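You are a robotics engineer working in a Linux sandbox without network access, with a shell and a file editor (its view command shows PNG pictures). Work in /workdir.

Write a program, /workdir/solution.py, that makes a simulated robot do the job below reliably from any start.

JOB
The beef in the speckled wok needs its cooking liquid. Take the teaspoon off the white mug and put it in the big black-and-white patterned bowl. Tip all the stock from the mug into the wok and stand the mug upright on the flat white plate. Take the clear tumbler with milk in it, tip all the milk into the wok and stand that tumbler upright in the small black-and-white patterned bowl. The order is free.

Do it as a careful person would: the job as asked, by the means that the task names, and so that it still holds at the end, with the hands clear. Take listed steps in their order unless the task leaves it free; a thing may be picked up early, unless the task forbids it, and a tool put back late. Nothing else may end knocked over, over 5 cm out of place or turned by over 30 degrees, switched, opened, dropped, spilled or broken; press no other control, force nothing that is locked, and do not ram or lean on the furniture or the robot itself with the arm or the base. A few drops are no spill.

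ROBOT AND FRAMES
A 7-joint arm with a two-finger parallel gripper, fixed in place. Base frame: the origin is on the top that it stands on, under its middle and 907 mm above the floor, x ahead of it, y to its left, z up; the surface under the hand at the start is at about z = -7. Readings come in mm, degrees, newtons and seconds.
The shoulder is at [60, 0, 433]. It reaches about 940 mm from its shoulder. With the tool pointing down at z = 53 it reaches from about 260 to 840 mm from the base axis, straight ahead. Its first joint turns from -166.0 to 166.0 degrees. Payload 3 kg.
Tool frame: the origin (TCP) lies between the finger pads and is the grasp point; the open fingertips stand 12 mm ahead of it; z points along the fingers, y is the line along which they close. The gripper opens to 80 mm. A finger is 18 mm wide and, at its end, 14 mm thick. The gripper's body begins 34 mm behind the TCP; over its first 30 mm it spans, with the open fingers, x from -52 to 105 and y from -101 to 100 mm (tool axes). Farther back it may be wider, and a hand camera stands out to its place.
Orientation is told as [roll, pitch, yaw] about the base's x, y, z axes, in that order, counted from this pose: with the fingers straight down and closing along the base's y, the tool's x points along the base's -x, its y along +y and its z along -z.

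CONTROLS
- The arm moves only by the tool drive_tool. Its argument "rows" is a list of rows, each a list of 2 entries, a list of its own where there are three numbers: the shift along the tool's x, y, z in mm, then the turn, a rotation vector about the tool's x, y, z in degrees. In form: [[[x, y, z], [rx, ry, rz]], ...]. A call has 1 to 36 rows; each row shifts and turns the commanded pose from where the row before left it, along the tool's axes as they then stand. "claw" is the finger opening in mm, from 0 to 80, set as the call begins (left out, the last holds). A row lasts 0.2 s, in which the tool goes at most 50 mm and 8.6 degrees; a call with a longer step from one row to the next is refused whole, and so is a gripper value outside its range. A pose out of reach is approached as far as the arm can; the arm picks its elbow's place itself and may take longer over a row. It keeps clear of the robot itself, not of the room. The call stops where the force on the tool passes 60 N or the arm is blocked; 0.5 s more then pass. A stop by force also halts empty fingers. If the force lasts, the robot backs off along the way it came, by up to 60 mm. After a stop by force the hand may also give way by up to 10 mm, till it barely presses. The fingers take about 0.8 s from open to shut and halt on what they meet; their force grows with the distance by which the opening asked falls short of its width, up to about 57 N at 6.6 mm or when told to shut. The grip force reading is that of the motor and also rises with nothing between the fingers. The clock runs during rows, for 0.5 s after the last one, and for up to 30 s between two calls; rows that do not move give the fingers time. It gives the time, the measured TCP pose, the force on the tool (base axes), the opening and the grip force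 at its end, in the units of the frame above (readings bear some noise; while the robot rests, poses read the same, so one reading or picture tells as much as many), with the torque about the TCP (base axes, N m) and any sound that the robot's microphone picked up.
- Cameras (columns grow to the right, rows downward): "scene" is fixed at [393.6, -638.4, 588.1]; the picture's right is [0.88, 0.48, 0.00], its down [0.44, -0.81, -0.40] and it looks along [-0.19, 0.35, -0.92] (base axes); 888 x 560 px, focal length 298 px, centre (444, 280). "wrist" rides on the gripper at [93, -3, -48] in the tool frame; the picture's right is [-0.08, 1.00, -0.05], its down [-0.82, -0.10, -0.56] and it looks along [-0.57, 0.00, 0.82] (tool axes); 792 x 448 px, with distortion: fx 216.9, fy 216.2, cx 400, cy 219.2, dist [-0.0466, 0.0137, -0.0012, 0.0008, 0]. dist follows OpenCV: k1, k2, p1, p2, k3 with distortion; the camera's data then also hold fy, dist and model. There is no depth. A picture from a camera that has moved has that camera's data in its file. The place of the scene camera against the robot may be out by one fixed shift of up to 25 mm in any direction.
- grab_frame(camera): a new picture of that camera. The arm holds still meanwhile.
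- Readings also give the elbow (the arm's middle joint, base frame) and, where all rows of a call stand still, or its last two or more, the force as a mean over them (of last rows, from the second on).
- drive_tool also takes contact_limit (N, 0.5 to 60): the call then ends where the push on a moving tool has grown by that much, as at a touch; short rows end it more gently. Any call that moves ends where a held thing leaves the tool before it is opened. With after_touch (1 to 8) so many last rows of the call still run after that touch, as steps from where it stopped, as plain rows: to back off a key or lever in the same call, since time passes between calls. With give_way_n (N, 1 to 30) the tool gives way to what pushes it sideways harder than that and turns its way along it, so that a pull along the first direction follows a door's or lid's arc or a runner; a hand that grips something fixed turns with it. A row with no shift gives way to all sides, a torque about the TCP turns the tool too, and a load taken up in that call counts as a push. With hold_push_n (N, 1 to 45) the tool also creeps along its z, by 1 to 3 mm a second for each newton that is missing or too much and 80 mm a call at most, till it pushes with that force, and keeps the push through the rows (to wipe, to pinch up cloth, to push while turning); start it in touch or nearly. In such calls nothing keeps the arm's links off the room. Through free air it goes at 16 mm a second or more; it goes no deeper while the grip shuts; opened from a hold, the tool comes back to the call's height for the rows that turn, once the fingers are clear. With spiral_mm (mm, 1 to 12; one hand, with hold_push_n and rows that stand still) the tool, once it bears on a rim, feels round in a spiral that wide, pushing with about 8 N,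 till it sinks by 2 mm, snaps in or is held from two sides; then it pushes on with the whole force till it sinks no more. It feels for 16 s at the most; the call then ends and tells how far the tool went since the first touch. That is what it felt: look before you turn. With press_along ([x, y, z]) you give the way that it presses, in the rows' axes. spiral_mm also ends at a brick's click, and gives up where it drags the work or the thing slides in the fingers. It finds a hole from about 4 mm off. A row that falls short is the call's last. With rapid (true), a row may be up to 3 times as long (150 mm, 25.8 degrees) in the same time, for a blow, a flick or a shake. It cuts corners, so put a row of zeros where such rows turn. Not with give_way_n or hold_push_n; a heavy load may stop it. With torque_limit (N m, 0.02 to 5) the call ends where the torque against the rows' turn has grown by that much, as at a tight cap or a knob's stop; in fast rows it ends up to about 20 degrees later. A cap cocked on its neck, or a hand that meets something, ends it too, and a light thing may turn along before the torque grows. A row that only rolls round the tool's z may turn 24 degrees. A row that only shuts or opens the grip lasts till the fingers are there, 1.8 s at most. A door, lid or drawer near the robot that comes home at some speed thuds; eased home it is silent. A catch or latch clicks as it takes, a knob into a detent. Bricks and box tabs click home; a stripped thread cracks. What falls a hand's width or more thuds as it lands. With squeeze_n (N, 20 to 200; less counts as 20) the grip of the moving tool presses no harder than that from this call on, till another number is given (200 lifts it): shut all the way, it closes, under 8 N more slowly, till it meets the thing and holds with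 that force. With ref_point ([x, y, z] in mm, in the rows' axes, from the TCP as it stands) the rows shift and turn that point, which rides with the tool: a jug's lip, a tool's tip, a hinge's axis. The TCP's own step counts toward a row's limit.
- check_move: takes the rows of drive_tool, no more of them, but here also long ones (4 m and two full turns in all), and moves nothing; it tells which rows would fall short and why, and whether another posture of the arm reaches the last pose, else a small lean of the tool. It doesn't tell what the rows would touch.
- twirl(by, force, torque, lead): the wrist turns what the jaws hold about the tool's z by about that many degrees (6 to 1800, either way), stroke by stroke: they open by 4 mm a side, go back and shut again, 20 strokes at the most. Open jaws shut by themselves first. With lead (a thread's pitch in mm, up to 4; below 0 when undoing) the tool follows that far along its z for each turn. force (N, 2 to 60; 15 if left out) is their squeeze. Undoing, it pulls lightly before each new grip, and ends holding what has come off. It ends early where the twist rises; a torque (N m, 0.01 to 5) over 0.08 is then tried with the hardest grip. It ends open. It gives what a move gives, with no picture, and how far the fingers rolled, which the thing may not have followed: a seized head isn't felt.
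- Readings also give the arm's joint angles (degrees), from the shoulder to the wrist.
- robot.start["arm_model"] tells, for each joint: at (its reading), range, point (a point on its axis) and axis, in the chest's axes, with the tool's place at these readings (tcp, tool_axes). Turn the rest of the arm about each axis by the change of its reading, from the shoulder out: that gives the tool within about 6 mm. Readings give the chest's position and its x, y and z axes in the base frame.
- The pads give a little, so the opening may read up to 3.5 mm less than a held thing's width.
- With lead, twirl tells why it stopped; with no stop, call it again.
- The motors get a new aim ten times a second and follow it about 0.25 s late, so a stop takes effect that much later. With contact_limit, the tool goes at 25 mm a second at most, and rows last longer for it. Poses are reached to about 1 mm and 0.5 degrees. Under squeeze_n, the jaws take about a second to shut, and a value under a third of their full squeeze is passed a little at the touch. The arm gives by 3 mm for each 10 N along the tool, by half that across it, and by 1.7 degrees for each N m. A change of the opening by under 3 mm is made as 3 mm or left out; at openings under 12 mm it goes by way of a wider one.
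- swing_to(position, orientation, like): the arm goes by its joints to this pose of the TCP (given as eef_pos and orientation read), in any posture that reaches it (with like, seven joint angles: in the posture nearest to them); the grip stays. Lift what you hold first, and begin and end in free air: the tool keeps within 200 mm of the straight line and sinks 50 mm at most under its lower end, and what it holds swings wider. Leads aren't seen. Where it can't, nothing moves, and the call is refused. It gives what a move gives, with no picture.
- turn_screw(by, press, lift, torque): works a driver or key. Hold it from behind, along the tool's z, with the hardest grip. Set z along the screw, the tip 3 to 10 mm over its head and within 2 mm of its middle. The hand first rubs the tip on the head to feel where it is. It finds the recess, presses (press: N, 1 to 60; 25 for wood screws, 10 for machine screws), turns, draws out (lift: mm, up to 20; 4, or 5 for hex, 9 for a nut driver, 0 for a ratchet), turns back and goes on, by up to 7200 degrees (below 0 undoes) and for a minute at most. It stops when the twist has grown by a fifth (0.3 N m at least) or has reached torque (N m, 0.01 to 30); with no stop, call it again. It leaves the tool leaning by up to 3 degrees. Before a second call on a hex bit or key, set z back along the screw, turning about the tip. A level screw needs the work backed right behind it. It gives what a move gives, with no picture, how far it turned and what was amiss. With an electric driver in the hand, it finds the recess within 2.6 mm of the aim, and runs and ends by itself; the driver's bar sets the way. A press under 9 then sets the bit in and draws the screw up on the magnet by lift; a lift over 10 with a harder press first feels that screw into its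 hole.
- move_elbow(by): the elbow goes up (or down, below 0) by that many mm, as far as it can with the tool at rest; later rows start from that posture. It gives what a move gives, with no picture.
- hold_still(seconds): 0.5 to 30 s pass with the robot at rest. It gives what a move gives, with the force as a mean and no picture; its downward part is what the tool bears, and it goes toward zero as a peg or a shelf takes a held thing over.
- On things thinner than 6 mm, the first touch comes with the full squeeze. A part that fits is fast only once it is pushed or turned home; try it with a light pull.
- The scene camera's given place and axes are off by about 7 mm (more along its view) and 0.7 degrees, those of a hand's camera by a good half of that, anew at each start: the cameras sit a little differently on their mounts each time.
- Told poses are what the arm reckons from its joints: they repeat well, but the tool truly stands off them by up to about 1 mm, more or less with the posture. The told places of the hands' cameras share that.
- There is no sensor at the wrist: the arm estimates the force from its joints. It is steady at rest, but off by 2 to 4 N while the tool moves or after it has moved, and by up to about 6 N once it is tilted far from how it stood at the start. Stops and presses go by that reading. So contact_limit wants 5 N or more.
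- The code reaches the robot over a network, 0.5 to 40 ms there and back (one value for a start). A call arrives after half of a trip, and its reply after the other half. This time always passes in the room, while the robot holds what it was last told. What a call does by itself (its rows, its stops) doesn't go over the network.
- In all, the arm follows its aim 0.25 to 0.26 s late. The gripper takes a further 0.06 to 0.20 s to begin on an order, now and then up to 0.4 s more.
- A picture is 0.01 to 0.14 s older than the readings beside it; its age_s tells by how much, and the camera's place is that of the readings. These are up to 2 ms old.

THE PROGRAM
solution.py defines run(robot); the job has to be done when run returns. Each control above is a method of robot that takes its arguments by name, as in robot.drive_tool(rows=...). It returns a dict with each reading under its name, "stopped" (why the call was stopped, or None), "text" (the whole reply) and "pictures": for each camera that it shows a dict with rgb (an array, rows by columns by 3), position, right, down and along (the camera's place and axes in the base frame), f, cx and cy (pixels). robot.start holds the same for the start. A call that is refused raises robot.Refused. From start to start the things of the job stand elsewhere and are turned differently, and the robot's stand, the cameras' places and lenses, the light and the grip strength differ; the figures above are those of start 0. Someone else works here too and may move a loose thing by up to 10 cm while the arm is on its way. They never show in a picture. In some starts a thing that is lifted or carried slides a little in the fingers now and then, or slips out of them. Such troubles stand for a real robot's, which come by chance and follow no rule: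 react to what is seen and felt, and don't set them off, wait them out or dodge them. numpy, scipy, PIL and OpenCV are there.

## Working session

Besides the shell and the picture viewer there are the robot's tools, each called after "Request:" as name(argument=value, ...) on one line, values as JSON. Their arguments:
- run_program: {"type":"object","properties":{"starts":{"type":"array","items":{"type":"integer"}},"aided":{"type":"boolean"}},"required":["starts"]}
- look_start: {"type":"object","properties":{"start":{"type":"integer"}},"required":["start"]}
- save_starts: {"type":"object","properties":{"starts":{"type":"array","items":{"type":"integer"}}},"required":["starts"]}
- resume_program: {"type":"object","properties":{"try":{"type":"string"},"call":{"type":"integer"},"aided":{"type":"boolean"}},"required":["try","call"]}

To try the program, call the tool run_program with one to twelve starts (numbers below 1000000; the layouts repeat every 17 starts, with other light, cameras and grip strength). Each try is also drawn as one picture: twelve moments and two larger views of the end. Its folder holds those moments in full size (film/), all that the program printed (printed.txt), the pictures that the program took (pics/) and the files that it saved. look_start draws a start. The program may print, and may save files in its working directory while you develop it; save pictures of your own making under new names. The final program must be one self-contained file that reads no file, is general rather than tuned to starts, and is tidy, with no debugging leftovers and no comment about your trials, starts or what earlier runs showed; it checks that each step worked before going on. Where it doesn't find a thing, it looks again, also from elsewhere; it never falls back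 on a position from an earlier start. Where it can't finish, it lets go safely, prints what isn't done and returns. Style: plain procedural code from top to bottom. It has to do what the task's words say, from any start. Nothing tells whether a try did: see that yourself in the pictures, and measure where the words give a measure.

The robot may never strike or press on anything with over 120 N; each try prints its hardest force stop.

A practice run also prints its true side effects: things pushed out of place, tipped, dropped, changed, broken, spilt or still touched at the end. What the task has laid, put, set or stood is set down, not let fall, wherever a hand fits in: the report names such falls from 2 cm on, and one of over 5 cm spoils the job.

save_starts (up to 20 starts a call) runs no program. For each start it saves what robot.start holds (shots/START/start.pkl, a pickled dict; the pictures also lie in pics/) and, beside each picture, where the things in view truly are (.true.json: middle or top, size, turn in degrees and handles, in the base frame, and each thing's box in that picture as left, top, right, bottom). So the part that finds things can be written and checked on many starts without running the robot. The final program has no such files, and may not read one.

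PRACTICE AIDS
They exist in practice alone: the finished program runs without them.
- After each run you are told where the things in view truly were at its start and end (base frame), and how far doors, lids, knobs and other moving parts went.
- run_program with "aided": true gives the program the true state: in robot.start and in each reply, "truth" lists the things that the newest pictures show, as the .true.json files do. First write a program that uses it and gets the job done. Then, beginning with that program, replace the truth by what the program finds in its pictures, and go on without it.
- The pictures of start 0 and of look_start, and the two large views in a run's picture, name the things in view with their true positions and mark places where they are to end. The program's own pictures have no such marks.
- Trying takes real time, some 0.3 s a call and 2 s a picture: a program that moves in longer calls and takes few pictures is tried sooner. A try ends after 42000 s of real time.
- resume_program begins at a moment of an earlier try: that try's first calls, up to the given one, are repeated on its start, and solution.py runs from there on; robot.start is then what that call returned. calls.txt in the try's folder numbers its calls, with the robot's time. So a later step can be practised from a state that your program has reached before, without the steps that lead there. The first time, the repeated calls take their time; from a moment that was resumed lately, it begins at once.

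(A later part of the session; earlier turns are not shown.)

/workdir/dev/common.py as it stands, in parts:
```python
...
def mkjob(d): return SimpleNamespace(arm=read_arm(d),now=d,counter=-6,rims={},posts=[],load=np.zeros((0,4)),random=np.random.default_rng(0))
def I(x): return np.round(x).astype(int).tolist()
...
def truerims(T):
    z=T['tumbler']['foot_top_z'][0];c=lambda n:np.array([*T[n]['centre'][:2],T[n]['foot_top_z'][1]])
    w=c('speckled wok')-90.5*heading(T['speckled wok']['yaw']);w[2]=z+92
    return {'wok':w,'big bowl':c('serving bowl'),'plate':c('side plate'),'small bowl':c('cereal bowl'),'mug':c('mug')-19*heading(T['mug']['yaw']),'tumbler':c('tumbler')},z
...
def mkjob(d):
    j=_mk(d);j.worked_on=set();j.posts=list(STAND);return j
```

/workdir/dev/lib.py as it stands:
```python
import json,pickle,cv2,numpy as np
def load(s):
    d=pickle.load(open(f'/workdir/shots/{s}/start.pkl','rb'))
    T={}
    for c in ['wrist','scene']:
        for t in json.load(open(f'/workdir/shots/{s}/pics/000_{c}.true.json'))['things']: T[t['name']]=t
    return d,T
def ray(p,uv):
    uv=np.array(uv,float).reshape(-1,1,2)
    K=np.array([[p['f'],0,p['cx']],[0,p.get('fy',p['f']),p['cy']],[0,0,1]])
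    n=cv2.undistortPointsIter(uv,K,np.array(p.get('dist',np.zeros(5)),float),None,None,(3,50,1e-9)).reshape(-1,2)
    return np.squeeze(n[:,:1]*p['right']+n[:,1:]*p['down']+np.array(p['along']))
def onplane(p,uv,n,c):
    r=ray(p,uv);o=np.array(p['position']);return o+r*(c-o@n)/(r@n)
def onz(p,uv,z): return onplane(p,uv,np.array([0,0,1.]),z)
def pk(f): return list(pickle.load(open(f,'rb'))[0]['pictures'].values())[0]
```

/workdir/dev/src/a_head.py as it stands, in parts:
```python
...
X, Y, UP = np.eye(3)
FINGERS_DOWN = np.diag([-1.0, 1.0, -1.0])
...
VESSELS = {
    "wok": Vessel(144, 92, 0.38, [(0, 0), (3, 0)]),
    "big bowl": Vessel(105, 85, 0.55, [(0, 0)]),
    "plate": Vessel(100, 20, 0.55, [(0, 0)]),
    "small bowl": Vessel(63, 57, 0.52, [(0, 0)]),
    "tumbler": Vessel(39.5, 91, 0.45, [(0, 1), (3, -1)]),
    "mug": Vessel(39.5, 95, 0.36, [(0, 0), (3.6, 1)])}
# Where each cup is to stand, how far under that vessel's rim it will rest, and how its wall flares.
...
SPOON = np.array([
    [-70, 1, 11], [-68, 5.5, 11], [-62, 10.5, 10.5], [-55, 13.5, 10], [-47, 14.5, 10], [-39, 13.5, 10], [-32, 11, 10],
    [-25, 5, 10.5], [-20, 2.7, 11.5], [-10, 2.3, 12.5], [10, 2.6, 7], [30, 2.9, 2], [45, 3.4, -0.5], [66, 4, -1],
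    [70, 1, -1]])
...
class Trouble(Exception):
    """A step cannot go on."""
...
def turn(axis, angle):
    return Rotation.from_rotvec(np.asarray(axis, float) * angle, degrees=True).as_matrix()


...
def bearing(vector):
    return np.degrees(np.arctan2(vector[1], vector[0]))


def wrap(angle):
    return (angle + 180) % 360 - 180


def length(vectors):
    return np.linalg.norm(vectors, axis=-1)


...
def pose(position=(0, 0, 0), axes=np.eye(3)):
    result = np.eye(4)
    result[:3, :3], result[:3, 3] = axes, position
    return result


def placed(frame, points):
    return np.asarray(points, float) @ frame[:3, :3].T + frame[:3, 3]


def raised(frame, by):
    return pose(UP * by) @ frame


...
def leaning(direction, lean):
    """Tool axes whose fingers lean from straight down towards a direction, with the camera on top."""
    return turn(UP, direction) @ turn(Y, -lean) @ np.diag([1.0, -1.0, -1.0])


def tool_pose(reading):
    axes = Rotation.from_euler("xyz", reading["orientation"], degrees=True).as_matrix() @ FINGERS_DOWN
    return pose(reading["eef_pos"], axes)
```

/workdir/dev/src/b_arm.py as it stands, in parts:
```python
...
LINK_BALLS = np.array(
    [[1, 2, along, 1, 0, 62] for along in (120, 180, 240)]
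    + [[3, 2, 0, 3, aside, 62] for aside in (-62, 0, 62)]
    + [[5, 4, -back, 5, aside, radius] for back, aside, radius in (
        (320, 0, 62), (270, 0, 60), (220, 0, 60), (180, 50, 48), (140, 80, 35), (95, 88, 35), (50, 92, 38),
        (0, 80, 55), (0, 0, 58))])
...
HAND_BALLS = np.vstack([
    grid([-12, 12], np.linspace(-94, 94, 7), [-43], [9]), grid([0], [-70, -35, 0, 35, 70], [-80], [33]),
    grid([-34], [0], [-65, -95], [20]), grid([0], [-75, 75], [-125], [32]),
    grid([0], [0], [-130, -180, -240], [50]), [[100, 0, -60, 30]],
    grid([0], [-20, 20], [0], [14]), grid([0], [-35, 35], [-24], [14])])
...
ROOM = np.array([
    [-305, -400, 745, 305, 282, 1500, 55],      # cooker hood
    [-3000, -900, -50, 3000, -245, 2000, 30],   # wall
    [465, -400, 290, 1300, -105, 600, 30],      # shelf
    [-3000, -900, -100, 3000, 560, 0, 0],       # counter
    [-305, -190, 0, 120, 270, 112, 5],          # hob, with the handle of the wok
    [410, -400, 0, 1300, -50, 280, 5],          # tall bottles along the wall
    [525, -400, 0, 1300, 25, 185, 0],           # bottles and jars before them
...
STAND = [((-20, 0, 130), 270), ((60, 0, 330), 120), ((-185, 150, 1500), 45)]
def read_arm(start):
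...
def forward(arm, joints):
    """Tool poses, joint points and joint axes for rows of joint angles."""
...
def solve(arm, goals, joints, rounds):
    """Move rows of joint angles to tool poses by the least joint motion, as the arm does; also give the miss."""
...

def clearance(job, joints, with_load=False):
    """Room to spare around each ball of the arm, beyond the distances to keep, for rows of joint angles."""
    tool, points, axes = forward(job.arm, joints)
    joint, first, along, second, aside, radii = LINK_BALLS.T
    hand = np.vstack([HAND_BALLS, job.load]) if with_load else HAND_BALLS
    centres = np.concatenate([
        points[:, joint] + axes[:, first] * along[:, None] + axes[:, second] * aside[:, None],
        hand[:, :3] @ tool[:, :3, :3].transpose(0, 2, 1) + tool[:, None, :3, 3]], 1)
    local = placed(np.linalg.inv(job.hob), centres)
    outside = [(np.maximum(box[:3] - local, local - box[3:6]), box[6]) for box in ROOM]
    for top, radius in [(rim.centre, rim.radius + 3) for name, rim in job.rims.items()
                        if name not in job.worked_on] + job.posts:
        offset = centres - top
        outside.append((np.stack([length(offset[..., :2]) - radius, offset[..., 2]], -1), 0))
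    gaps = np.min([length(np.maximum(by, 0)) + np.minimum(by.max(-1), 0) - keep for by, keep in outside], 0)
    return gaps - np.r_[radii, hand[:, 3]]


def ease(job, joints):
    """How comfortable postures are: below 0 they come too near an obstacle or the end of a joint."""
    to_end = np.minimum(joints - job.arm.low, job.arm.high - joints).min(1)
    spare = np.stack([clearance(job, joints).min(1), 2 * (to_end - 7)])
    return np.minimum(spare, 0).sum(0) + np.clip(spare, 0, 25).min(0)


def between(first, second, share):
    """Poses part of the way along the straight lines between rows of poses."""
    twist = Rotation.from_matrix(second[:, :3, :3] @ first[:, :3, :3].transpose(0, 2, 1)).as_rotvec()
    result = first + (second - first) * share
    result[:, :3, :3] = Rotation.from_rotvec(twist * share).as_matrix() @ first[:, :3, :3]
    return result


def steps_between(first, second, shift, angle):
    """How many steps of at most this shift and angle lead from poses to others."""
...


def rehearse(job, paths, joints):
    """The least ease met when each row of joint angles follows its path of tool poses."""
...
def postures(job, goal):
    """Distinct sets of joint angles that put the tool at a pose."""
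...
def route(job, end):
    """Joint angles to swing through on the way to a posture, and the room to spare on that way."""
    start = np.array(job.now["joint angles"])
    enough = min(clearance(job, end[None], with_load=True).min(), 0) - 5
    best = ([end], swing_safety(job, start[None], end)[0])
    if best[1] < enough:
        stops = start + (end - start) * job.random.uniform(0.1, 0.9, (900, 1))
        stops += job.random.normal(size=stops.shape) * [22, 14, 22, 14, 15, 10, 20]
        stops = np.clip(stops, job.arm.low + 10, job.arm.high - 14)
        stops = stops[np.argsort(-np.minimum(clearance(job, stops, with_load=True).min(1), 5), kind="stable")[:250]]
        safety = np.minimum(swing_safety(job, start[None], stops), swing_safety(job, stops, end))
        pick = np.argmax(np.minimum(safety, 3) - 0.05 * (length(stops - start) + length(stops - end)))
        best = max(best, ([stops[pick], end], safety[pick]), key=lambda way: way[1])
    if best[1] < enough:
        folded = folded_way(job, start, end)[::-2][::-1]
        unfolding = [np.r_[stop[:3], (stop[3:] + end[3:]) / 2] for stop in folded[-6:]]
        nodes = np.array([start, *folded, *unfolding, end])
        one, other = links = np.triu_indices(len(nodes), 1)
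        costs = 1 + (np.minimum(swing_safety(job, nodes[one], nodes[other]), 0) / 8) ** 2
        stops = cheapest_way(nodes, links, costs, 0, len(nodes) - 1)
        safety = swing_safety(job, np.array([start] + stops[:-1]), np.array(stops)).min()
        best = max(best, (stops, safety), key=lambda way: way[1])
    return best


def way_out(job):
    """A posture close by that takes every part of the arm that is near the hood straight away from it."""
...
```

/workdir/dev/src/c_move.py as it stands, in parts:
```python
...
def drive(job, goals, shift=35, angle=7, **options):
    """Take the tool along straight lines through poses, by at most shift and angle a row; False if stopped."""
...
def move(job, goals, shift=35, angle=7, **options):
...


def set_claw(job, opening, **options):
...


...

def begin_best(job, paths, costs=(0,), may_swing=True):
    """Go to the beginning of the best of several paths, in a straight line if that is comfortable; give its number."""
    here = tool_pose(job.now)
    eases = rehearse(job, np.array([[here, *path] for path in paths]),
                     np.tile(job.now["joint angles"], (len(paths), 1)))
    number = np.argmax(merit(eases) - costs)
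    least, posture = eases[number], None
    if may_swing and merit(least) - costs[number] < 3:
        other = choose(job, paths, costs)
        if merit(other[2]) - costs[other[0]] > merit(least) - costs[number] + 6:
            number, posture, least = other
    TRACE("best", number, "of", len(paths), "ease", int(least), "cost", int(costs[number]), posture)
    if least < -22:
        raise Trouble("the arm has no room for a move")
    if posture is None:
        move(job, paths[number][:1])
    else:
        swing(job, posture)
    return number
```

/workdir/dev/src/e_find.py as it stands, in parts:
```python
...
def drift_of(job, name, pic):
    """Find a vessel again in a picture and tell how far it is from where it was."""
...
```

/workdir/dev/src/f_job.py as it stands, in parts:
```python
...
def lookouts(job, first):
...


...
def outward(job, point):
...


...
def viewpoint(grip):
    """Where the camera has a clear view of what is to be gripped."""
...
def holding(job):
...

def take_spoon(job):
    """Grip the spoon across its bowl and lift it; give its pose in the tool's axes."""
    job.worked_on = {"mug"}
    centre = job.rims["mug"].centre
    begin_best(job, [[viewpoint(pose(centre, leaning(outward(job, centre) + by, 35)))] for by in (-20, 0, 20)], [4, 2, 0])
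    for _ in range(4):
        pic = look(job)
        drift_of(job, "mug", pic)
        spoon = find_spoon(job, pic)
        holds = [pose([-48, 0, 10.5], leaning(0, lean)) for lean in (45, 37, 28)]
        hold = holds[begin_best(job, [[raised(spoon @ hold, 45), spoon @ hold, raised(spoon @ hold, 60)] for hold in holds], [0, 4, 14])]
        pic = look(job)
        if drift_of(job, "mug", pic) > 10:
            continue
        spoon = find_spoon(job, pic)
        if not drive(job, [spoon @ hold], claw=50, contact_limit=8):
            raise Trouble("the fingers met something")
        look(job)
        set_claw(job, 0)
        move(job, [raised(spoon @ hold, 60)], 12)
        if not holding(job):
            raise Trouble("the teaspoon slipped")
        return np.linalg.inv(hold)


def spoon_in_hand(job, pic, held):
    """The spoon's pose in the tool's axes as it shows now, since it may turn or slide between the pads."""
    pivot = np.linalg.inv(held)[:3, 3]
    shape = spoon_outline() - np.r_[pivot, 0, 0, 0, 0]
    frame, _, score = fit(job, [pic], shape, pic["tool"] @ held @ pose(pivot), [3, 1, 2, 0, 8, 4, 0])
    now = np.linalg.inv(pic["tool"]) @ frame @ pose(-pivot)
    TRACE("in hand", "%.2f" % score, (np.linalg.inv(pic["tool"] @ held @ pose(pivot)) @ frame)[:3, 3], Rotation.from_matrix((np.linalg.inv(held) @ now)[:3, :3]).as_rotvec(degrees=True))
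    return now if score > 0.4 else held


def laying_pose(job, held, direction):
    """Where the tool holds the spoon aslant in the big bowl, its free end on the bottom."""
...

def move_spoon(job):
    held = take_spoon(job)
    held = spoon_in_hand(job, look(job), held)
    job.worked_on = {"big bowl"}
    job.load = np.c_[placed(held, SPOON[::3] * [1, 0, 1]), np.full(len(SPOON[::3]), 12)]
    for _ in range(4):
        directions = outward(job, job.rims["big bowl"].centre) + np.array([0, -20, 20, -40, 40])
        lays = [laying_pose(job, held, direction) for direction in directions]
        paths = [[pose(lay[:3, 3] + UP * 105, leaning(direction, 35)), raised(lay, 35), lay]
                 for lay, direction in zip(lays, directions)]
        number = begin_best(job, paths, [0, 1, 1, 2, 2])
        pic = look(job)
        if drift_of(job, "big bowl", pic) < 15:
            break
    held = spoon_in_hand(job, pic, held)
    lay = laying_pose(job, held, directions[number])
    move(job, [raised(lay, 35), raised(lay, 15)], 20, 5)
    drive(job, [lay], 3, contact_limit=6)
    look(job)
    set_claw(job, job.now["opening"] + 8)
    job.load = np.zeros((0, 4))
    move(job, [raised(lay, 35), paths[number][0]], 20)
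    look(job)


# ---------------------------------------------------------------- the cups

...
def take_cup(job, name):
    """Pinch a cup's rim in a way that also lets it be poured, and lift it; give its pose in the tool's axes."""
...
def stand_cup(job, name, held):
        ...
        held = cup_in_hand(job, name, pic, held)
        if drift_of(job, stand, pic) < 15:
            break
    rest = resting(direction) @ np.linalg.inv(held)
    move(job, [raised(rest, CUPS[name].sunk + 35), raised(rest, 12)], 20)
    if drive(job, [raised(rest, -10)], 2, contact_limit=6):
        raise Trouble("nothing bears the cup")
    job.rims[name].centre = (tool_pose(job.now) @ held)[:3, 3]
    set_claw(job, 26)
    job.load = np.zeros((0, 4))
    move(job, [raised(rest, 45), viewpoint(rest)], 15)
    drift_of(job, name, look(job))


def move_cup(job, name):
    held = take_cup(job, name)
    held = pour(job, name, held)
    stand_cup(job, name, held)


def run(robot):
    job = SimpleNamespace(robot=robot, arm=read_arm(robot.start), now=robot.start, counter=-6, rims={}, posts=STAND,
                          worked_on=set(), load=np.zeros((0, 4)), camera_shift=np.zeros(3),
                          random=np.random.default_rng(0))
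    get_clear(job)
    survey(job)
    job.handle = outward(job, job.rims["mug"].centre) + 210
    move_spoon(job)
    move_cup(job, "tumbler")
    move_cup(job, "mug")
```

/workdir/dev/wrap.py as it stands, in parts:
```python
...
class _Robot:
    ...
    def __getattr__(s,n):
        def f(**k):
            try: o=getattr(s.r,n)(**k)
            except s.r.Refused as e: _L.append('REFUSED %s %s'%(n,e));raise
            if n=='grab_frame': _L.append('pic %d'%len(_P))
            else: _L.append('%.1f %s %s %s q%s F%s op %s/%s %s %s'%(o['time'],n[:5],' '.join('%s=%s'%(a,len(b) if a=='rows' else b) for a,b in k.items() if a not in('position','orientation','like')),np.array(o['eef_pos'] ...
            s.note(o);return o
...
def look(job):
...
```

```bash
cd /workdir/dev && python - <<'E'
import re
s=open('src/f_job.py').read()
a=s.index('def take_spoon');b=s.index('def spoon_in_hand')
s=s[:a]+'''def take_spoon(job):
    """Grip the spoon across its bowl and lift it; give its pose in the tool's axes."""
    job.worked_on = {"mug", "big bowl"}
    centre = job.rims["mug"].centre
    begin_best(job, [[viewpoint(pose(centre, leaning(outward(job, centre) + by, 35)))] for by in (-20, 0, 20)], [4, 2, 0])
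    for _ in range(4):
        pic = look(job)
        drift_of(job, "mug", pic)
        spoon = find_spoon(job, pic)
        holds, paths, costs = [], [], []
        for lean, cost in ((45, 0), (37, 4), (28, 14)):
            hold = pose([-48, 0, 10.5], leaning(0, lean))
            for path in laying_paths(job, np.linalg.inv(hold)):
                holds.append(hold)
                paths.append([raised(spoon @ hold, 45), spoon @ hold, raised(spoon @ hold, 60), *path])
                costs.append(cost)
        hold = holds[begin_best(job, paths, costs)]
        pic = look(job)
        if drift_of(job, "mug", pic) > 10:
            continue
        spoon = find_spoon(job, pic)
        job.handle = bearing(-spoon[:3, 0])
        if not drive(job, [spoon @ hold], claw=50, contact_limit=8):
            raise Trouble("the fingers met something")
        set_claw(job, 0)
        move(job, [raised(spoon @ hold, 60)], 12)
        if not holding(job):
            raise Trouble("the teaspoon slipped")
        return np.linalg.inv(hold)


'''+s[b:]
a=s.index('def move_spoon');b=s.index('# ---------------------------------------------------------------- the cups')
s=s[:a]+'''def laying_paths(job, held):
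    paths = []
    for direction in outward(job, job.rims["big bowl"].centre) + np.array([-40, -20, 0, 20, 40, 60]):
        lay = laying_pose(job, held, direction)
        paths.append([pose(lay[:3, 3] + UP * 95, leaning(direction, 38)), raised(lay, 35), lay])
    return paths


def move_spoon(job):
    held = take_spoon(job)
    spoon_in_hand(job, look(job), held)
    job.worked_on = {"big bowl"}
    job.load = np.c_[placed(held, SPOON[::3] * [1, 0, 1]), np.full(len(SPOON[::3]), 12)]
    for _ in range(4):
        number = begin_best(job, laying_paths(job, held))
        pic = look(job)
        if drift_of(job, "big bowl", pic) < 15:
            break
    spoon_in_hand(job, pic, held)
    above, near, lay = laying_paths(job, held)[number]
    move(job, [near, raised(lay, 15)], 20, 5)
    drive(job, [lay], 3, contact_limit=6)
    look(job)
    set_claw(job, job.now["opening"] + 8)
    job.load = np.zeros((0, 4))
    move(job, [near, above], 20)
    look(job)


'''+s[b:]
s=s.replace('    job.handle = outward(job, job.rims["mug"].centre) + 210\n','')
open('src/f_job.py','w').write(s)
s=open('src/c_move.py').read()
s=s.replace('def begin_best(job, paths, costs=(0,), may_swing=True):','def begin_best(job, paths, costs=0, may_swing=True):').replace('''    here = tool_pose(job.now)
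    eases = rehearse(job, np.array([[here''','''    here, costs = tool_pose(job.now), np.zeros(len(paths)) + costs
    eases = rehearse(job, np.array([[here''')
open('src/c_move.py','w').write(s)
s=open('wrap.py').read()
s=s.replace("and 'mean' not in a","and 'mean' not in a and 'allow' not in a")
open('wrap.py','w').write(s)
E
sed -i 's/95, 0.36,/95, 0.35,/' src/a_head.py
cat > fake.py <<'E'
import common
from common import *
G=vars(common)
H=np.load('/workdir/dev/hobs.npy')
class Fake:
    class Refused(Exception): pass
    def __init__(s,d): s.start=d;s.arm=read_arm(d);s.q=np.array(d['joint angles']);s.cmd=forward(s.arm,s.q[None])[0][0];s.low=99;s.t=0;s.log=[];s.miss=0
    def read(s,stop=None):
        t=forward(s.arm,s.q[None])[0][0]
        return {'eef_pos':t[:3,3],'orientation':Rotation.from_matrix(t[:3,:3]@FINGERS_DOWN).as_euler('xyz',degrees=True),'joint angles':s.q.copy(),'opening':5,'gripper_force':40,'stopped':stop,'wrist_force':[0,0,0]}
    def drive_tool(s,rows,**k):
        for sh,r in rows:
            s.cmd=s.cmd@pose(sh,turn(r,1));q,m=solve(s.arm,s.cmd,s.q[None],8);s.q=q[0];s.miss=max(s.miss,m[0]);s.t+=.2
        return s.read('touch' if k.get('contact_limit')==6 else None)
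    def swing_to(s,position,orientation,like):
        s.log.append('S%d'%np.abs(s.q-like).max());s.q=np.array(like);s.cmd=forward(s.arm,s.q[None])[0][0];return s.read()
    def hold_still(s,seconds): return s.read()
def trial(sn,moved=None,seed=0):
    d,T=load(sn);R,z=truerims(T);rb=Fake(d);rng=np.random.default_rng(seed)
    def get_clear(job):
        job.hob=H[sn].copy();job.hob[2,3]=job.counter=z;job.now=rb.read();G['swing_straight'](job,way_out(job))
    def survey(job):
        job.posts=STAND+[(placed(job.hob,[400,200,130]),420)];P=lookouts(job,0);begin_best(job,[P]);move(job,P[1:],45);job.posts=STAND
        job.rims={n:SimpleNamespace(centre=c.copy(),radius=VESSELS[n].radius) for n,c in R.items()};rb.log=[]
    def TRACE(*a):
        if a[0]=='best': rb.log.append('%d:e%d%s'%(a[1],a[5],'c%d'%a[7] if a[7] else ''))
    G.update(get_clear=get_clear,survey=survey,look=lambda job:None,drift_of=lambda *a:0,TRACE=TRACE,spoon_in_hand=lambda j,p,h:h,cup_in_hand=lambda j,n,p,h:h,
      find_spoon=lambda j,p:pose([*T['teaspoon']['centre'][:2],R['mug'][2]],turn(UP,T['teaspoon']['yaw']+180)))
    for f in('take_spoon','take_cup','pour','stand_cup'):
        if '_'+f not in G: G['_'+f]=G[f]
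        G[f]=(lambda f:lambda *a:(rb.log.append('|'+f[:2]),G['_'+f](*a))[1])(f)
    t=time.time()
    try: G['run'](rb)
    except Trouble as e: rb.log.append('!!'+str(e))
    print(sn,' '.join(rb.log),'miss %.1f'%rb.miss,'%ds'%(time.time()-t),flush=True)
if __name__=='__main__':
    for a in sys.argv[1:]: trial(int(a))
E
export OMP_NUM_THREADS=1; (python fake.py 0 1 2 3 4 5 6 7 8 > /tmp/a & python fake.py 9 10 11 12 13 14 15 16 > /tmp/b; wait; cat /tmp/a /tmp/b)
```

```text
0 |ta 0:e25c4 7:e25c4 1:e25 |ta 0:e-42 !!the arm has no room for a move miss 0.1 4s
1 |ta 0:e13c4 7:e23c4 S36 S60 1:e23 |ta 0:e-36 !!the arm has no room for a move miss 0.3 7s
2 |ta 0:e23c4 4:e15 S220 4:e17 |ta 0:e-28 !!the arm has no room for a move miss 0.2 4s
3 |ta 0:e21c4 6:e25c4 S53 S35 0:e25 |ta 6:e-34 !!the arm has no room for a move miss 0.3 5s
4 |ta 0:e21c4 0:e5 1:e13 |ta 12:e-28 !!the arm has no room for a move miss 0.2 6s
5 |ta 0:e25c4 1:e3 1:e16 |ta 41:e-29c8 !!the arm has no room for a move miss 0.3 4s
6 |ta 0:e23c4 11:e25c4 S232 5:e25 |ta 1:e-41 !!the arm has no room for a move miss 0.2 4s
7 |ta 0:e25c4 4:e-180 !!the arm has no room for a move miss 0.0 1s
8 |ta 0:e14c4 4:e19 S236 4:e19 |ta 1:e-37 !!the arm has no room for a move miss 0.2 4s
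9 |ta 0:e25c4 1:e15 S37 S30 2:e23 |ta 21:e-19c8 |po 0:e-19 |st 0:e25 |ta 21:e-19c8 |po 0:e-17 |st 7:e20 S75 S53 miss 0.3 9s
10 |ta 0:e10c4 8:e19c4 S56 2:e21 |ta 6:e-28 !!the arm has no room for a move miss 0.2 6s
11 |ta 0:e23c4 2:e20 3:e25 |ta 41:e-37c8 !!the arm has no room for a move miss 0.2 4s
12 |ta 0:e19c4 7:e15c4 1:e24 |ta 3:e-25c8 !!the arm has no room for a move miss 0.2 6s
13 |ta 0:e25c4 3:e-458 !!the arm has no room for a move miss 0.0 1s
14 |ta 0:e17c4 4:e-319 !!the arm has no room for a move miss 0.0 4s
15 |ta 0:e14c4 7:e24c4 S35 S57 1:e25 |ta 0:e-33 !!the arm has no room for a move miss 0.3 7s
16 |ta 0:e20c4 1:e6 1:e25 |ta 41:e-38c8 !!the arm has no room for a move miss 0.2 4s
```

```bash
cd /workdir/dev && cat >> common.py <<'E'
def why(job,q):
    """worst ball and obstacle"""
    global ROOM
    c=clearance(job,q[None])[0];b=c.argmin();nl=len(LINK_BALLS)
    ball='L%d'%b if b<nl else 'H%s'%I(HAND_BALLS[b-nl][:3])
    tool,points,axes=forward(job.arm,q[None])
    if b<nl: j,f,a,s,d,r=LINK_BALLS[b];p=points[0,j]+axes[0,f]*a+axes[0,s]*d
    else: p=placed(tool[0],HAND_BALLS[b-nl][:3])
    te=np.minimum(q-job.arm.low,job.arm.high-q)
    return 'clear %d %s at hob %s; j%d end %d'%(c[b],ball,I(placed(np.linalg.inv(job.hob),p)),te.argmin()+1,te.min())
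def explain(job,path,q):
    print('  begin',I(q),why(job,q));q=q[None]
    for k,(a,b) in enumerate(zip(path,path[1:])):
        n=steps_between(a,b,40,12);w=[]
        for i in range(1,n+1):
            q2,m=solve(job.arm,between(a[None],b[None],i/n),q,4);w.append((ease(job,q2)[0]-10*max(m[0]-1.5,0),why(job,q2[0]),m[0],np.abs(q2-q).max()));q=q2
        e=min(w);print('  ->%d'%(k+1),I(q[0]),'ease %d %s miss %.1f whirl %d'%(*e[:3],max(x[3] for x in w)))
E
cat > t15.py <<'E'
from fake import *
_ch=G['choose']
def choose(job,paths,costs):
    r=_ch(job,paths,costs)
    if r[2]<float(os.environ.get('LIM',-10)) and r[1] is not None: print('path',r[0],'ease',int(r[2]));explain(job,paths[r[0]],r[1])
    return r
G['choose']=choose
for a in sys.argv[1:]: trial(int(a))
E
python t15.py 0 5 7 13
```

```text
path 6 ease -42
  begin [-31, 48, -28, 112, 17, 6, -159] clear 71 L3 at hob [-2, 423, 620]; j6 end 38
  ->1 [-38, 60, -23, 100, 18, 5, -159] ease 25 clear 51 H[0, -20, 0] at hob [399, 259, 74]; j6 end 38 miss 0.0 whirl 6
  ->2 [-32, 44, -30, 108, 15, 13, -160] ease 25 clear 50 L3 at hob [-16, 412, 638]; j6 end 46 miss 0.0 whirl 4
  ->3 [-39, 60, -54, 95, 27, 46, -112] ease 25 clear 54 L3 at hob [-16, 418, 639]; j6 end 48 miss 0.0 whirl 6
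  ->4 [-72, 50, -31, 86, 61, 67, -121] ease 8 clear 8 L3 at hob [-56, 277, 620]; j2 end 48 miss 0.0 whirl 5
  ->5 [-83, 50, -23, 90, 80, 68, -129] ease 8 clear 8 H[100, 0, -60] at hob [115, -104, 156]; j2 end 49 miss 0.0 whirl 9
  ->6 [-93, 50, -15, 97, 100, 72, -142] ease -37 clear -37 H[100, 0, -60] at hob [106, -87, 109]; j2 end 49 miss 0.0 whirl 10
  ->7 [-102, 55, -10, 95, 107, 89, -150] ease -42 clear -42 H[100, 0, -60] at hob [113, -86, 100]; j2 end 47 miss 0.0 whirl 8
0 |ta 0:e25c4 7:e25c4 1:e25 |ta 0:e-42 !!the arm has no room for a move miss 0.1 5s
path 41 ease -29
  begin [-49, 45, -12, 104, 115, 8, 76] clear 22 L3 at hob [-12, 338, 617]; j6 end 41
  ->1 [-50, 58, -11, 89, 110, 8, 82] ease 25 clear 31 H[-12, 94, -43] at hob [290, 73, 103]; j7 end 36 miss 0.1 whirl 7
  ->2 [-49, 41, -12, 104, 85, 7, 106] ease 8 clear 8 L3 at hob [-23, 340, 633]; j7 end 13 miss 0.0 whirl 7
  ->3 [-86, 47, -22, 87, 55, 69, 55] ease -29 clear -29 L3 at hob [-91, 280, 657]; j7 end 42 miss 0.0 whirl 11
  ->4 [-52, 52, -44, 94, 18, 46, 74] ease -9 clear -9 H[0, 75, -125] at hob [128, -193, 316]; j2 end 52 miss 0.0 whirl 7
  ->5 [-39, 61, -53, 101, 8, 34, 83] ease 24 clear 24 L3 at hob [-12, 329, 611]; j7 end 40 miss 0.0 whirl 6
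  ->6 [-25, 77, -63, 107, 2, 22, 95] ease 3 clear 3 H[100, 0, -60] at hob [206, 27, 126]; j2 end 21 miss 0.1 whirl 9
  ->7 [-15, 96, -70, 105, 1, 29, 109] ease -26 clear -19 H[100, 0, -60] at hob [202, 16, 102]; j2 end 3 miss 0.1 whirl 9
5 |ta 0:e25c4 1:e3 1:e16 |ta 41:e-29c8 !!the arm has no room for a move miss 0.3 5s
path 4 ease -180
  begin [-17, 58, -24, 84, 99, 40, 68] clear 20 H[12, 94, -43] at hob [376, -58, 189]; j2 end 40
  ->1 [-18, 64, -22, 79, 101, 39, 65] ease 15 clear 15 H[-34, 0, -65] at hob [315, 28, 127]; j2 end 35 miss 0.0 whirl 2
  ->2 [-17, 56, -24, 85, 97, 40, 69] ease 20 clear 20 H[12, 94, -43] at hob [376, -58, 204]; j2 end 42 miss 0.0 whirl 3
  ->3 [3, 71, -24, 57, 74, 44, 92] ease 12 clear 12 H[12, 94, -43] at hob [399, -26, 205]; j2 end 42 miss 0.0 whirl 6
  ->4 [2, 86, -31, 36, 62, 51, 111] ease 1 clear 48 L0 at hob [-156, 439, 449]; j7 end 7 miss 0.1 whirl 13
  ->5 [-5, 99, -30, 27, 56, 52, 119] ease -176 clear -27 H[0, 20, 0] at hob [513, 295, -13]; j4 end 0 miss 15.0 whirl 12
7 |ta 0:e25c4 4:e-180 !!the arm has no room for a move miss 0.0 1s
path 3 ease -458
  begin [-56, 68, -41, 75, 102, 60, 69] clear 24 H[12, 94, -43] at hob [372, -52, 189]; j2 end 30
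  ->1 [-58, 73, -39, 70, 104, 58, 68] ease 18 clear 18 H[-34, 0, -65] at hob [298, 23, 127]; j2 end 25 miss 0.0 whirl 2
  ->2 [-56, 66, -42, 76, 101, 60, 70] ease 24 clear 24 H[12, 94, -43] at hob [372, -52, 204]; j2 end 32 miss 0.0 whirl 3
  ->3 [-22, 72, -40, 66, 91, 35, 107] ease 10 clear 78 L0 at hob [-180, 530, 471]; j7 end 12 miss 0.0 whirl 6
  ->4 [-25, 84, -46, 52, 78, 44, 119] ease -367 clear 53 L0 at hob [-173, 527, 446]; j7 end 0 miss 36.8 whirl 9
  ->5 [-27, 90, -47, 46, 79, 43, 119] ease -459 clear 41 L0 at hob [-171, 523, 434]; j7 end 0 miss 46.1 whirl 6
13 |ta 0:e25c4 3:e-458 !!the arm has no room for a move miss 0.0 1s
```

```bash
cd /workdir/dev && cat study.py | cut -c1-240; echo ----; ls -lt e*.py; cat e5.py | cut -c1-240 | head -50
```

```text
from lib import *
from base import *
import itertools,sys,time
KK=json.load(open('kitchen.json'))
def H(p=(0,0,0),R=np.eye(3)):
    T=np.eye(4);T[:3,:3]=R;T[:3,3]=p;return T
def follow(M,K,Q,W,cyl):
    "W: N x k x 4 x 4"
    gap=np.full(len(Q),1e3);room=gap.copy();miss=0*gap;low=gap.copy();jerk=0*gap
    for k in range(1,W.shape[1]):
        a,b=W[:,k-1],W[:,k];w=Rot.from_matrix(b[:,:3,:3]@a[:,:3,:3].transpose(0,2,1)).as_rotvec();d=b[:,:3,3]-a[:,:3,3]
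        n=int(max(np.linalg.norm(w,axis=1).max()/.25,np.linalg.norm(d,axis=1).max()/50))+1
        for i in range(1,n+1):
            Q2,m=IK(M,a[:,:3,3]+d*i/n,Rot.from_rotvec(w*i/n).as_matrix()@a[:,:3,:3],Q,3);jerk=np.maximum(jerk,np.abs(Q2-Q).max(1));Q=Q2
            miss=np.maximum(miss,m);gap=np.minimum(gap,GAP(M,K,Q));room=np.minimum(room,ROOM(M,Q))
    return Q,gap,room,miss,jerk
def scene(s):
    d,T=load(s);M=model(d);K=kitchen_of(KK[str(s)][0]);z=T['mug']['foot_top_z'][0]
    c=lambda n:np.array([*T[n]['centre'][:2],z])
    return M,K,dict(mug=c('teaspoon'),tum=c('tumbler'),plate=c('side plate'),small=c('cereal bowl'),big=c('serving bowl'),wok=c('speckled wok')-90.5*heading(T['speckled wok']['yaw']),yaw=T['mug']['yaw'])
if __name__=='__main__':
  cup,dest=sys.argv[1:3];res={}
  for s in (0,1,7,8,10,12,13):
    M,K,O=scene(s);sh=M['pt'][0];Ws=[];Qs=[];keys=[]
    for cam,al,sd,dpsi in itertools.product((0,1),(20,35),(1,-1),(-30,0,30)):
        G=H([0,sd*37,-12],aim(0,al)@turn(UP,0 if cam else 180));psi=bearing(O[cup]-sh)+dpsi
        C0=H(O[cup]+UP*93,turn(UP,psi));g=H(UP*60)@C0@G
        Q=postures(M,g[:3,3],g[:3,:3],(-180,) if cam else (0,))[::2]
        for de,phi in itertools.product((0,40),(70,100,130,-170,-140)):
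            de*=-sd;lip=heading(de)*39;y=K[0]+phi-de
            W=[H(UP*60)@C0,H(UP*120)@C0]
            for th,z,f in((0,215,.6),(55,180,.8),(110,140,1)):
                W.append(H(O['wok']+UP*z,turn(UP,psi+(y-psi)*f)@turn(heading(de+90),th))@H(-lip))
            W=np.array(W)@G
            for q in Q: Ws.append(W);Qs.append(q);keys.append((cam,al,sd,dpsi,abs(de),phi))
    Q,gap,room,miss,jerk=follow(M,K,np.array(Qs),np.array(Ws),[])
    sc=np.minimum(gap/3,room)-100*(miss>3)
    for k,v,q0,q in zip(keys,sc,Qs,Q):
        if v>res.setdefault(k,{}).get(s,(-999,))[0]: res[k][s]=(v,q0,q)
  L=sorted(res,key=lambda k:-min(v[0] for v in res[k].values())+100*(7-len(res[k])))
  for k in L[:14]+[k for k in L if k[0]][:3]+[k for k in L if k[5]<0][:3]: print(k,[int(v[0]) for v in res[k].values()],*[x.round().astype(int) for x in res[k][10][1:]])
----
-rw-r--r-- 1 agent agent  343 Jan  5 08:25 e6.py
-rw-r--r-- 1 agent agent  664 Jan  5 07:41 e5.py
-rw-r--r-- 1 agent agent 1492 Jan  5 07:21 e4.py
-rw-r--r-- 1 agent agent 1374 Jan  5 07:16 e3.py
-rw-r--r-- 1 agent agent 1312 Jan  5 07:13 e2.py
-rw-r--r-- 1 agent agent 1435 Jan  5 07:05 e1.py
def run(robot):
    begin(robot)
    wok=np.array([33,-566,-7.])-90.5*heading(72)+heading(45)*30+heading(-45)*25
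    G=H([0,37.5,-13],turn([1,0,0],-4)@aim(0,25)@turn(UP,180));lip=heading(0)*39
    pour=lambda th,z:H(wok+UP*z,turn(UP,-215)@turn(heading(90),th))@H(-lip)@G
    goT([pour(120,145)],mm=10,deg=5)
    Z=[[0,0,0],[0,0,0]]
    for name,d in(('a',heading(-215)*12),('b',heading(-125)*20),('c',heading(-215)*25),('d',UP*40)):
        p,R=pose_of(S['r']);v=R.T@d
        r=S['r']=robot.drive_tool(rows=[[v.tolist(),[0,0,0]],[(-v).tolist(),[0,0,0]]]*3,rapid=True);print(r['time'],r['stopped']);snap('r'+name)
    goT([pour(55,200),pour(20,220)]);snap('rend')
```

```bash
cd /workdir/dev && cat > t16.py <<'E'
from fake import *
for sn in (7,13,14,2,6):
    d,T=load(sn);R,z=truerims(T);job=mkjob(d);job.hob=H[sn];job.rims={n:SimpleNamespace(centre=c.copy(),radius=VESSELS[n].radius) for n,c in R.items()};job.worked_on={'mug'}
    sp=pose([*T['teaspoon']['centre'][:2],R['mug'][2]],turn(UP,T['teaspoon']['yaw']+180))
    for lean in(45,37,28):
        Q=postures(job,sp@pose([-48,0,10.5],leaning(0,lean)));e=ease(job,Q)
        for br in(Q[:,6]<-45,Q[:,6]>=-45):
            if br.any(): k=np.argmax(e-1000*~br);print(sn,lean,I(Q[k]),int(e[k]),why(job,Q[k]))
for sn in range(17):
    d,T=load(sn);Hi=np.linalg.inv(H[sn]);R,z=truerims(T);w=T['speckled wok']
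    print(sn,'wok',I(placed(Hi,R['wok'])[:2]),'handle',I(wrap(w['yaw']-bearing(H[sn][:3,0]))),[(n,I(placed(Hi,t['centre'])[:2]),I(t['size'])) for n,t in T.items() if -500<placed(Hi,t['centre'])[0]<300 and n not in('speckled wok','cereal bowl')][:4] if sn<3 else '')
E
python t16.py
```

```text
7 45 [-82, 91, 59, 81, -64, 15, -207] -10 clear 15 H[-34, 0, -65] at hob [315, 28, 124]; j7 end 1
7 45 [-28, 62, -8, 79, 92, 32, 64] 15 clear 15 H[-34, 0, -65] at hob [315, 28, 124]; j2 end 37
7 37 [-78, 85, 55, 80, -60, 20, -204] -3 clear 14 H[12, 94, -43] at hob [381, -58, 144]; j7 end 5
7 37 [-32, 61, -2, 79, 70, 25, 80] 14 clear 14 H[12, 94, -43] at hob [381, -58, 144]; j2 end 37
7 28 [-74, 80, 51, 78, -57, 28, -201] 1 clear 8 H[12, 94, -43] at hob [388, -57, 146]; j7 end 7
7 28 [-8, 70, -37, 76, 85, 44, 90] 8 clear 8 H[12, 94, -43] at hob [388, -57, 146]; j7 end 28
13 45 [-61, 71, -34, 70, 100, 55, 67] 18 clear 18 H[-34, 0, -65] at hob [298, 23, 133]; j2 end 27
13 37 [-79, 65, -3, 70, 60, 37, 80] 18 clear 18 H[12, 94, -43] at hob [377, -51, 153]; j2 end 34
13 28 [-59, 72, -36, 66, 79, 52, 85] 12 clear 12 H[12, 94, -43] at hob [383, -49, 155]; j2 end 26
14 45 [-23, 59, -28, 91, 100, 53, 53] 15 clear 15 H[-34, 0, -65] at hob [280, 0, 126]; j2 end 40
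14 37 [-56, 55, 15, 93, 55, 24, 70] 24 clear 24 H[-34, 0, -65] at hob [284, 1, 136]; j2 end 44
14 28 [-47, 54, 5, 92, 47, 26, 83] 25 clear 28 H[12, 94, -43] at hob [368, -70, 148]; j7 end 36
2 45 [-124, 92, 61, 87, -69, 17, -208] -12 clear 15 H[-34, 0, -65] at hob [306, 44, 126]; j7 end 0
2 45 [-52, 61, -26, 87, 104, 44, 60] 15 clear 15 H[-34, 0, -65] at hob [306, 44, 126]; j2 end 38
2 37 [-119, 83, 54, 87, -60, 19, -206] -8 clear 20 H[12, 94, -43] at hob [378, -37, 146]; j7 end 2
2 37 [-81, 58, 15, 88, 57, 18, 78] 20 clear 20 H[12, 94, -43] at hob [378, -37, 146]; j7 end 40
2 28 [-114, 76, 50, 86, -56, 26, -204] -3 clear 15 H[12, 94, -43] at hob [385, -35, 148]; j7 end 5
2 28 [-38, 68, -43, 84, 92, 48, 83] 15 clear 15 H[12, 94, -43] at hob [385, -35, 148]; j2 end 30
6 45 [-86, 88, 56, 89, -72, 12, -198] 7 clear 17 H[-34, 0, -65] at hob [270, 32, 127]; j2 end 10
6 45 [-12, 60, -27, 89, 109, 42, 60] 17 clear 17 H[-34, 0, -65] at hob [270, 32, 127]; j2 end 39
6 37 [-81, 80, 51, 90, -65, 16, -197] 10 clear 27 H[-34, 0, -65] at hob [273, 32, 137]; j7 end 12
6 37 [-48, 57, 20, 91, 55, 12, 81] 25 clear 27 H[-34, 0, -65] at hob [273, 32, 137]; j7 end 38
6 28 [-77, 75, 49, 88, -60, 24, -195] 13 clear 38 H[-34, 0, -65] at hob [279, 33, 147]; j7 end 13
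6 28 [-38, 56, 7, 90, 44, 18, 99] 25 clear 38 H[-34, 0, -65] at hob [279, 33, 147]; j7 end 19
0 wok [150, -50] handle 118 []
1 wok [162, -53] handle 128 []Traceback (most recent call last):
  File "/workdir/dev/t16.py", line 11, in <module>
    print(sn,'wok',I(placed(Hi,R['wok'])[:2]),'handle',I(wrap(w['yaw']-bearing(H[sn][:3,0]))),[(n,I(placed(Hi,t['centre'])[:2]),I(t['size'])) for n,t in T.items() if -500<placed(Hi,t['centre'])[0]<300 and n not in('speckled wok','cereal bowl')][:4] if sn<3 else '')
                                                                                                                                  ~^^^^^^^^
KeyError: 'size'
```

View /workdir/runs/013_start13/film.png

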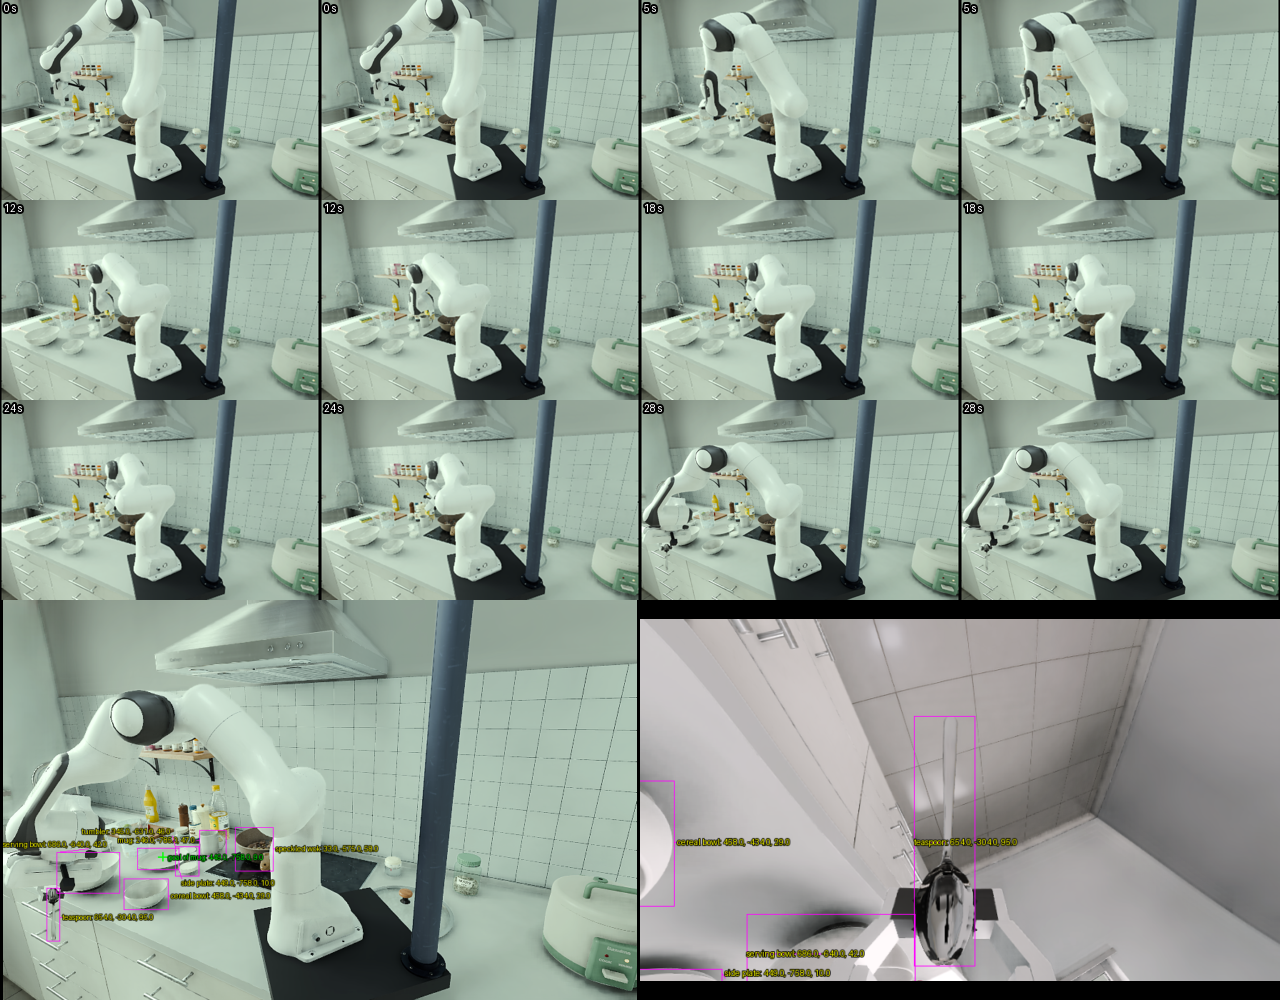

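```bash
cd /workdir/dev && python - <<'E'
s=open('src/f_job.py').read()
a=s.index('        holds, paths, costs = [], [], []');b=s.index('        pic = look(job)\n        if drift_of(job, "mug", pic) > 10')
s=s[:a]+'''        holds = [pose([-48, 0, 10.5], leaning(0, lean)) for lean in (45, 37, 28)]
        paths = [[raised(spoon @ hold, by) for by in (45, 0, 75)] for hold in holds]
        hold = holds[begin_best(job, paths, [0, 6, 18])]
'''+s[b:]
s=s.replace('job.worked_on = {"mug", "big bowl"}','job.worked_on = {"mug"}').replace('[raised(spoon @ hold, 60)], 12','[raised(spoon @ hold, 75)], 12')
open('src/f_job.py','w').write(s)
s=open('src/b_arm.py').read()
s=s.replace('''    [-305, -190, 0, 120, 270, 112, 5],          # hob, with the handle of the wok
''','''    [-90, 70, 0, 125, 270, 112, 5],             # handle of the wok
''')
s=s.replace('with_load','swinging').replace('if name not in job.worked_on] + job.posts','if name != job.carried and (swinging or name not in job.worked_on)] + job.posts')
s=s.replace('''        stops += job.random.normal(size=stops.shape) * [22, 14, 22, 14, 15, 10, 20]
''','''        stops += job.random.normal(size=stops.shape) * job.random.uniform(5, 26, (900, 1)) / JOINT_WEIGHTS
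''').replace('''        pick = np.argmax(np.minimum(safety, 3) - 0.05 * (length(stops - start) + length(stops - end)))
''','''        places = forward(job.arm, np.vstack([start, end, stops]))[0][:, :3, 3]
        detour = length(places[2:] - places[0]) + length(places[2:] - places[1])
        detour += length(stops - start) + length(stops - end)
        pick = np.argmax(np.minimum(safety, 3) - 0.03 * detour)
''').replace(' * job.random.uniform(5, 26, (900, 1)) / JOINT_WEIGHTS',' * job.random.uniform(3, 13, (900, 1)) * [2, 1.4, 2, 1.4, 1.5, 1, 2]')
open('src/b_arm.py','w').write(s)
s=open('src/f_job.py').read()
s=s.replace('worked_on=set(), load','worked_on=set(), carried=None, load').replace('''    held = take_cup(job, name)
''','''    held = take_cup(job, name)
    job.carried = name
''').replace('''    set_claw(job, 26)
''','''    set_claw(job, 26)
    job.carried = None
''')
open('src/f_job.py','w').write(s)
E
export OMP_NUM_THREADS=1; (python fake.py 0 1 2 3 4 5 6 7 8 > /tmp/a & python fake.py 9 10 11 12 13 14 15 16 > /tmp/b; wait; cat /tmp/a /tmp/b)
```

```text
0 |ta 0:e25c4 1:e25c6 1:e25 |ta 15:e-19c8 |po 0:e6 |st 0:e25 |ta 21:e-19c8 |po 0:e-15 |st 5:e13 miss 0.3 8s
1 |ta 0:e13c4 1:e24c6 S56 S39 1:e22 |ta 9:e-19c8 S49 S35 |po 0:e-19 |st 0:e25 |ta 3:e-19c8 S51 |po 0:e-19 |st 6:e25 miss 0.3 9s
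2 |ta 0:e23c4 0:e15 S220 4:e10 |ta 3:e-19c8 S161 |po 0:e-16 |st 0:e25 S34 |ta 15:e-19c8 |po 0:e-14 |st 7:e25 S54 S35 miss 0.3 10s
3 |ta 0:e21c4 1:e25c6 S36 S58 0:e25 |ta 3:e-19c8 |po 0:e-18 |st 0:e25 S13 S33 |ta 3:e-21c8 |po 0:e-21 |st 7:e23 S128 miss 0.3 11s
4 |ta 0:e21c4 0:e5 1:e14 |ta 15:e-19c8 |po 0:e-4 |st 1:e25 |ta 15:e-19c8 |po 0:e-2 |st 6:e19 miss 0.3 8s
5 |ta 0:e25c4 0:e3 1:e16 |ta 21:e-19c8 |po 0:e-15 |st 0:e25 |ta 21:e-19c8 |po 0:e-18 |st 7:e6 miss 0.3 6s
6 |ta 0:e23c4 1:e25c6 S233 5:e22 |ta 3:e-19c8 S136 |po 0:e-19 |st 0:e25 S18 S35 |ta 3:e-21c8 |po 0:e-21 |st 7:e19 S113 S11 miss 0.3 8s
7 |ta 0:e25c4 0:e15 S227 1:e25 S188 |ta 9:e-19c8 |po 0:e-4 |st 0:e4 |ta 21:e-19c8 |po 0:e-7 |st 7:e23 S116 miss 0.3 9s
8 |ta 0:e14c4 0:e12 S75 S33 2:e22 |ta 9:e-19c8 S76 S77 |po 0:e-17 |st 0:e25 |ta 3:e-19c8 |po 0:e-18 |st 5:e19 miss 0.3 9s
9 |ta 0:e25c4 1:e25c6 S52 S35 1:e13 |ta 9:e-19c8 |po 0:e-12 |st 0:e25 S21 S16 |ta 15:e-19c8 |po 0:e-11 |st 7:e20 S123 miss 0.3 11s
10 |ta 0:e10c4 1:e21c6 S122 2:e9 |ta 3:e-20c8 |po 0:e-20 |st 1:e25 S36 |ta 3:e-19c8 S39 S27 |po 0:e-19 |st 5:e19 miss 0.3 10s
11 |ta 0:e23c4 0:e18 3:e25 |ta 3:e-19c8 |po 0:e-7 |st 0:e25 |ta 9:e-19c8 |po 0:e-14 |st 6:e17 miss 0.3 7s
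12 |ta 0:e19c4 1:e15c6 1:e21 |ta 15:e-19c8 |po 0:e-7 |st 3:e25 |ta 21:e-19c8 |po 0:e-8 |st 6:e23 miss 0.3 9s
13 |ta 0:e25c4 0:e18 S211 1:e24 S201 |ta 16:e-19c8 |po 0:e1 |st 0:e25 |ta 10:e-19c8 |po 0:e0 |st 6:e23 miss 0.3 6s
14 |ta 0:e17c4 1:e24c6 S236 2:e23 S75 S169 |ta 3:e-19c8 |po 0:e-3 |st 0:e25 |ta 15:e-19c8 |po 0:e-16 |st 5:e21 miss 0.3 9s
15 |ta 0:e14c4 1:e24c6 S38 S57 1:e25 |ta 3:e-20c8 |po 0:e-20 |st 0:e25 S11 S26 |ta 3:e-20c8 |po 0:e-20 |st 7:e25 S78 S32 miss 0.3 11s
16 |ta 0:e20c4 0:e6 1:e25 |ta 21:e-19c8 |po 0:e-9 |st 0:e25 |ta 21:e-19c8 |po 0:e-15 |st 5:e9 miss 0.3 6s
```

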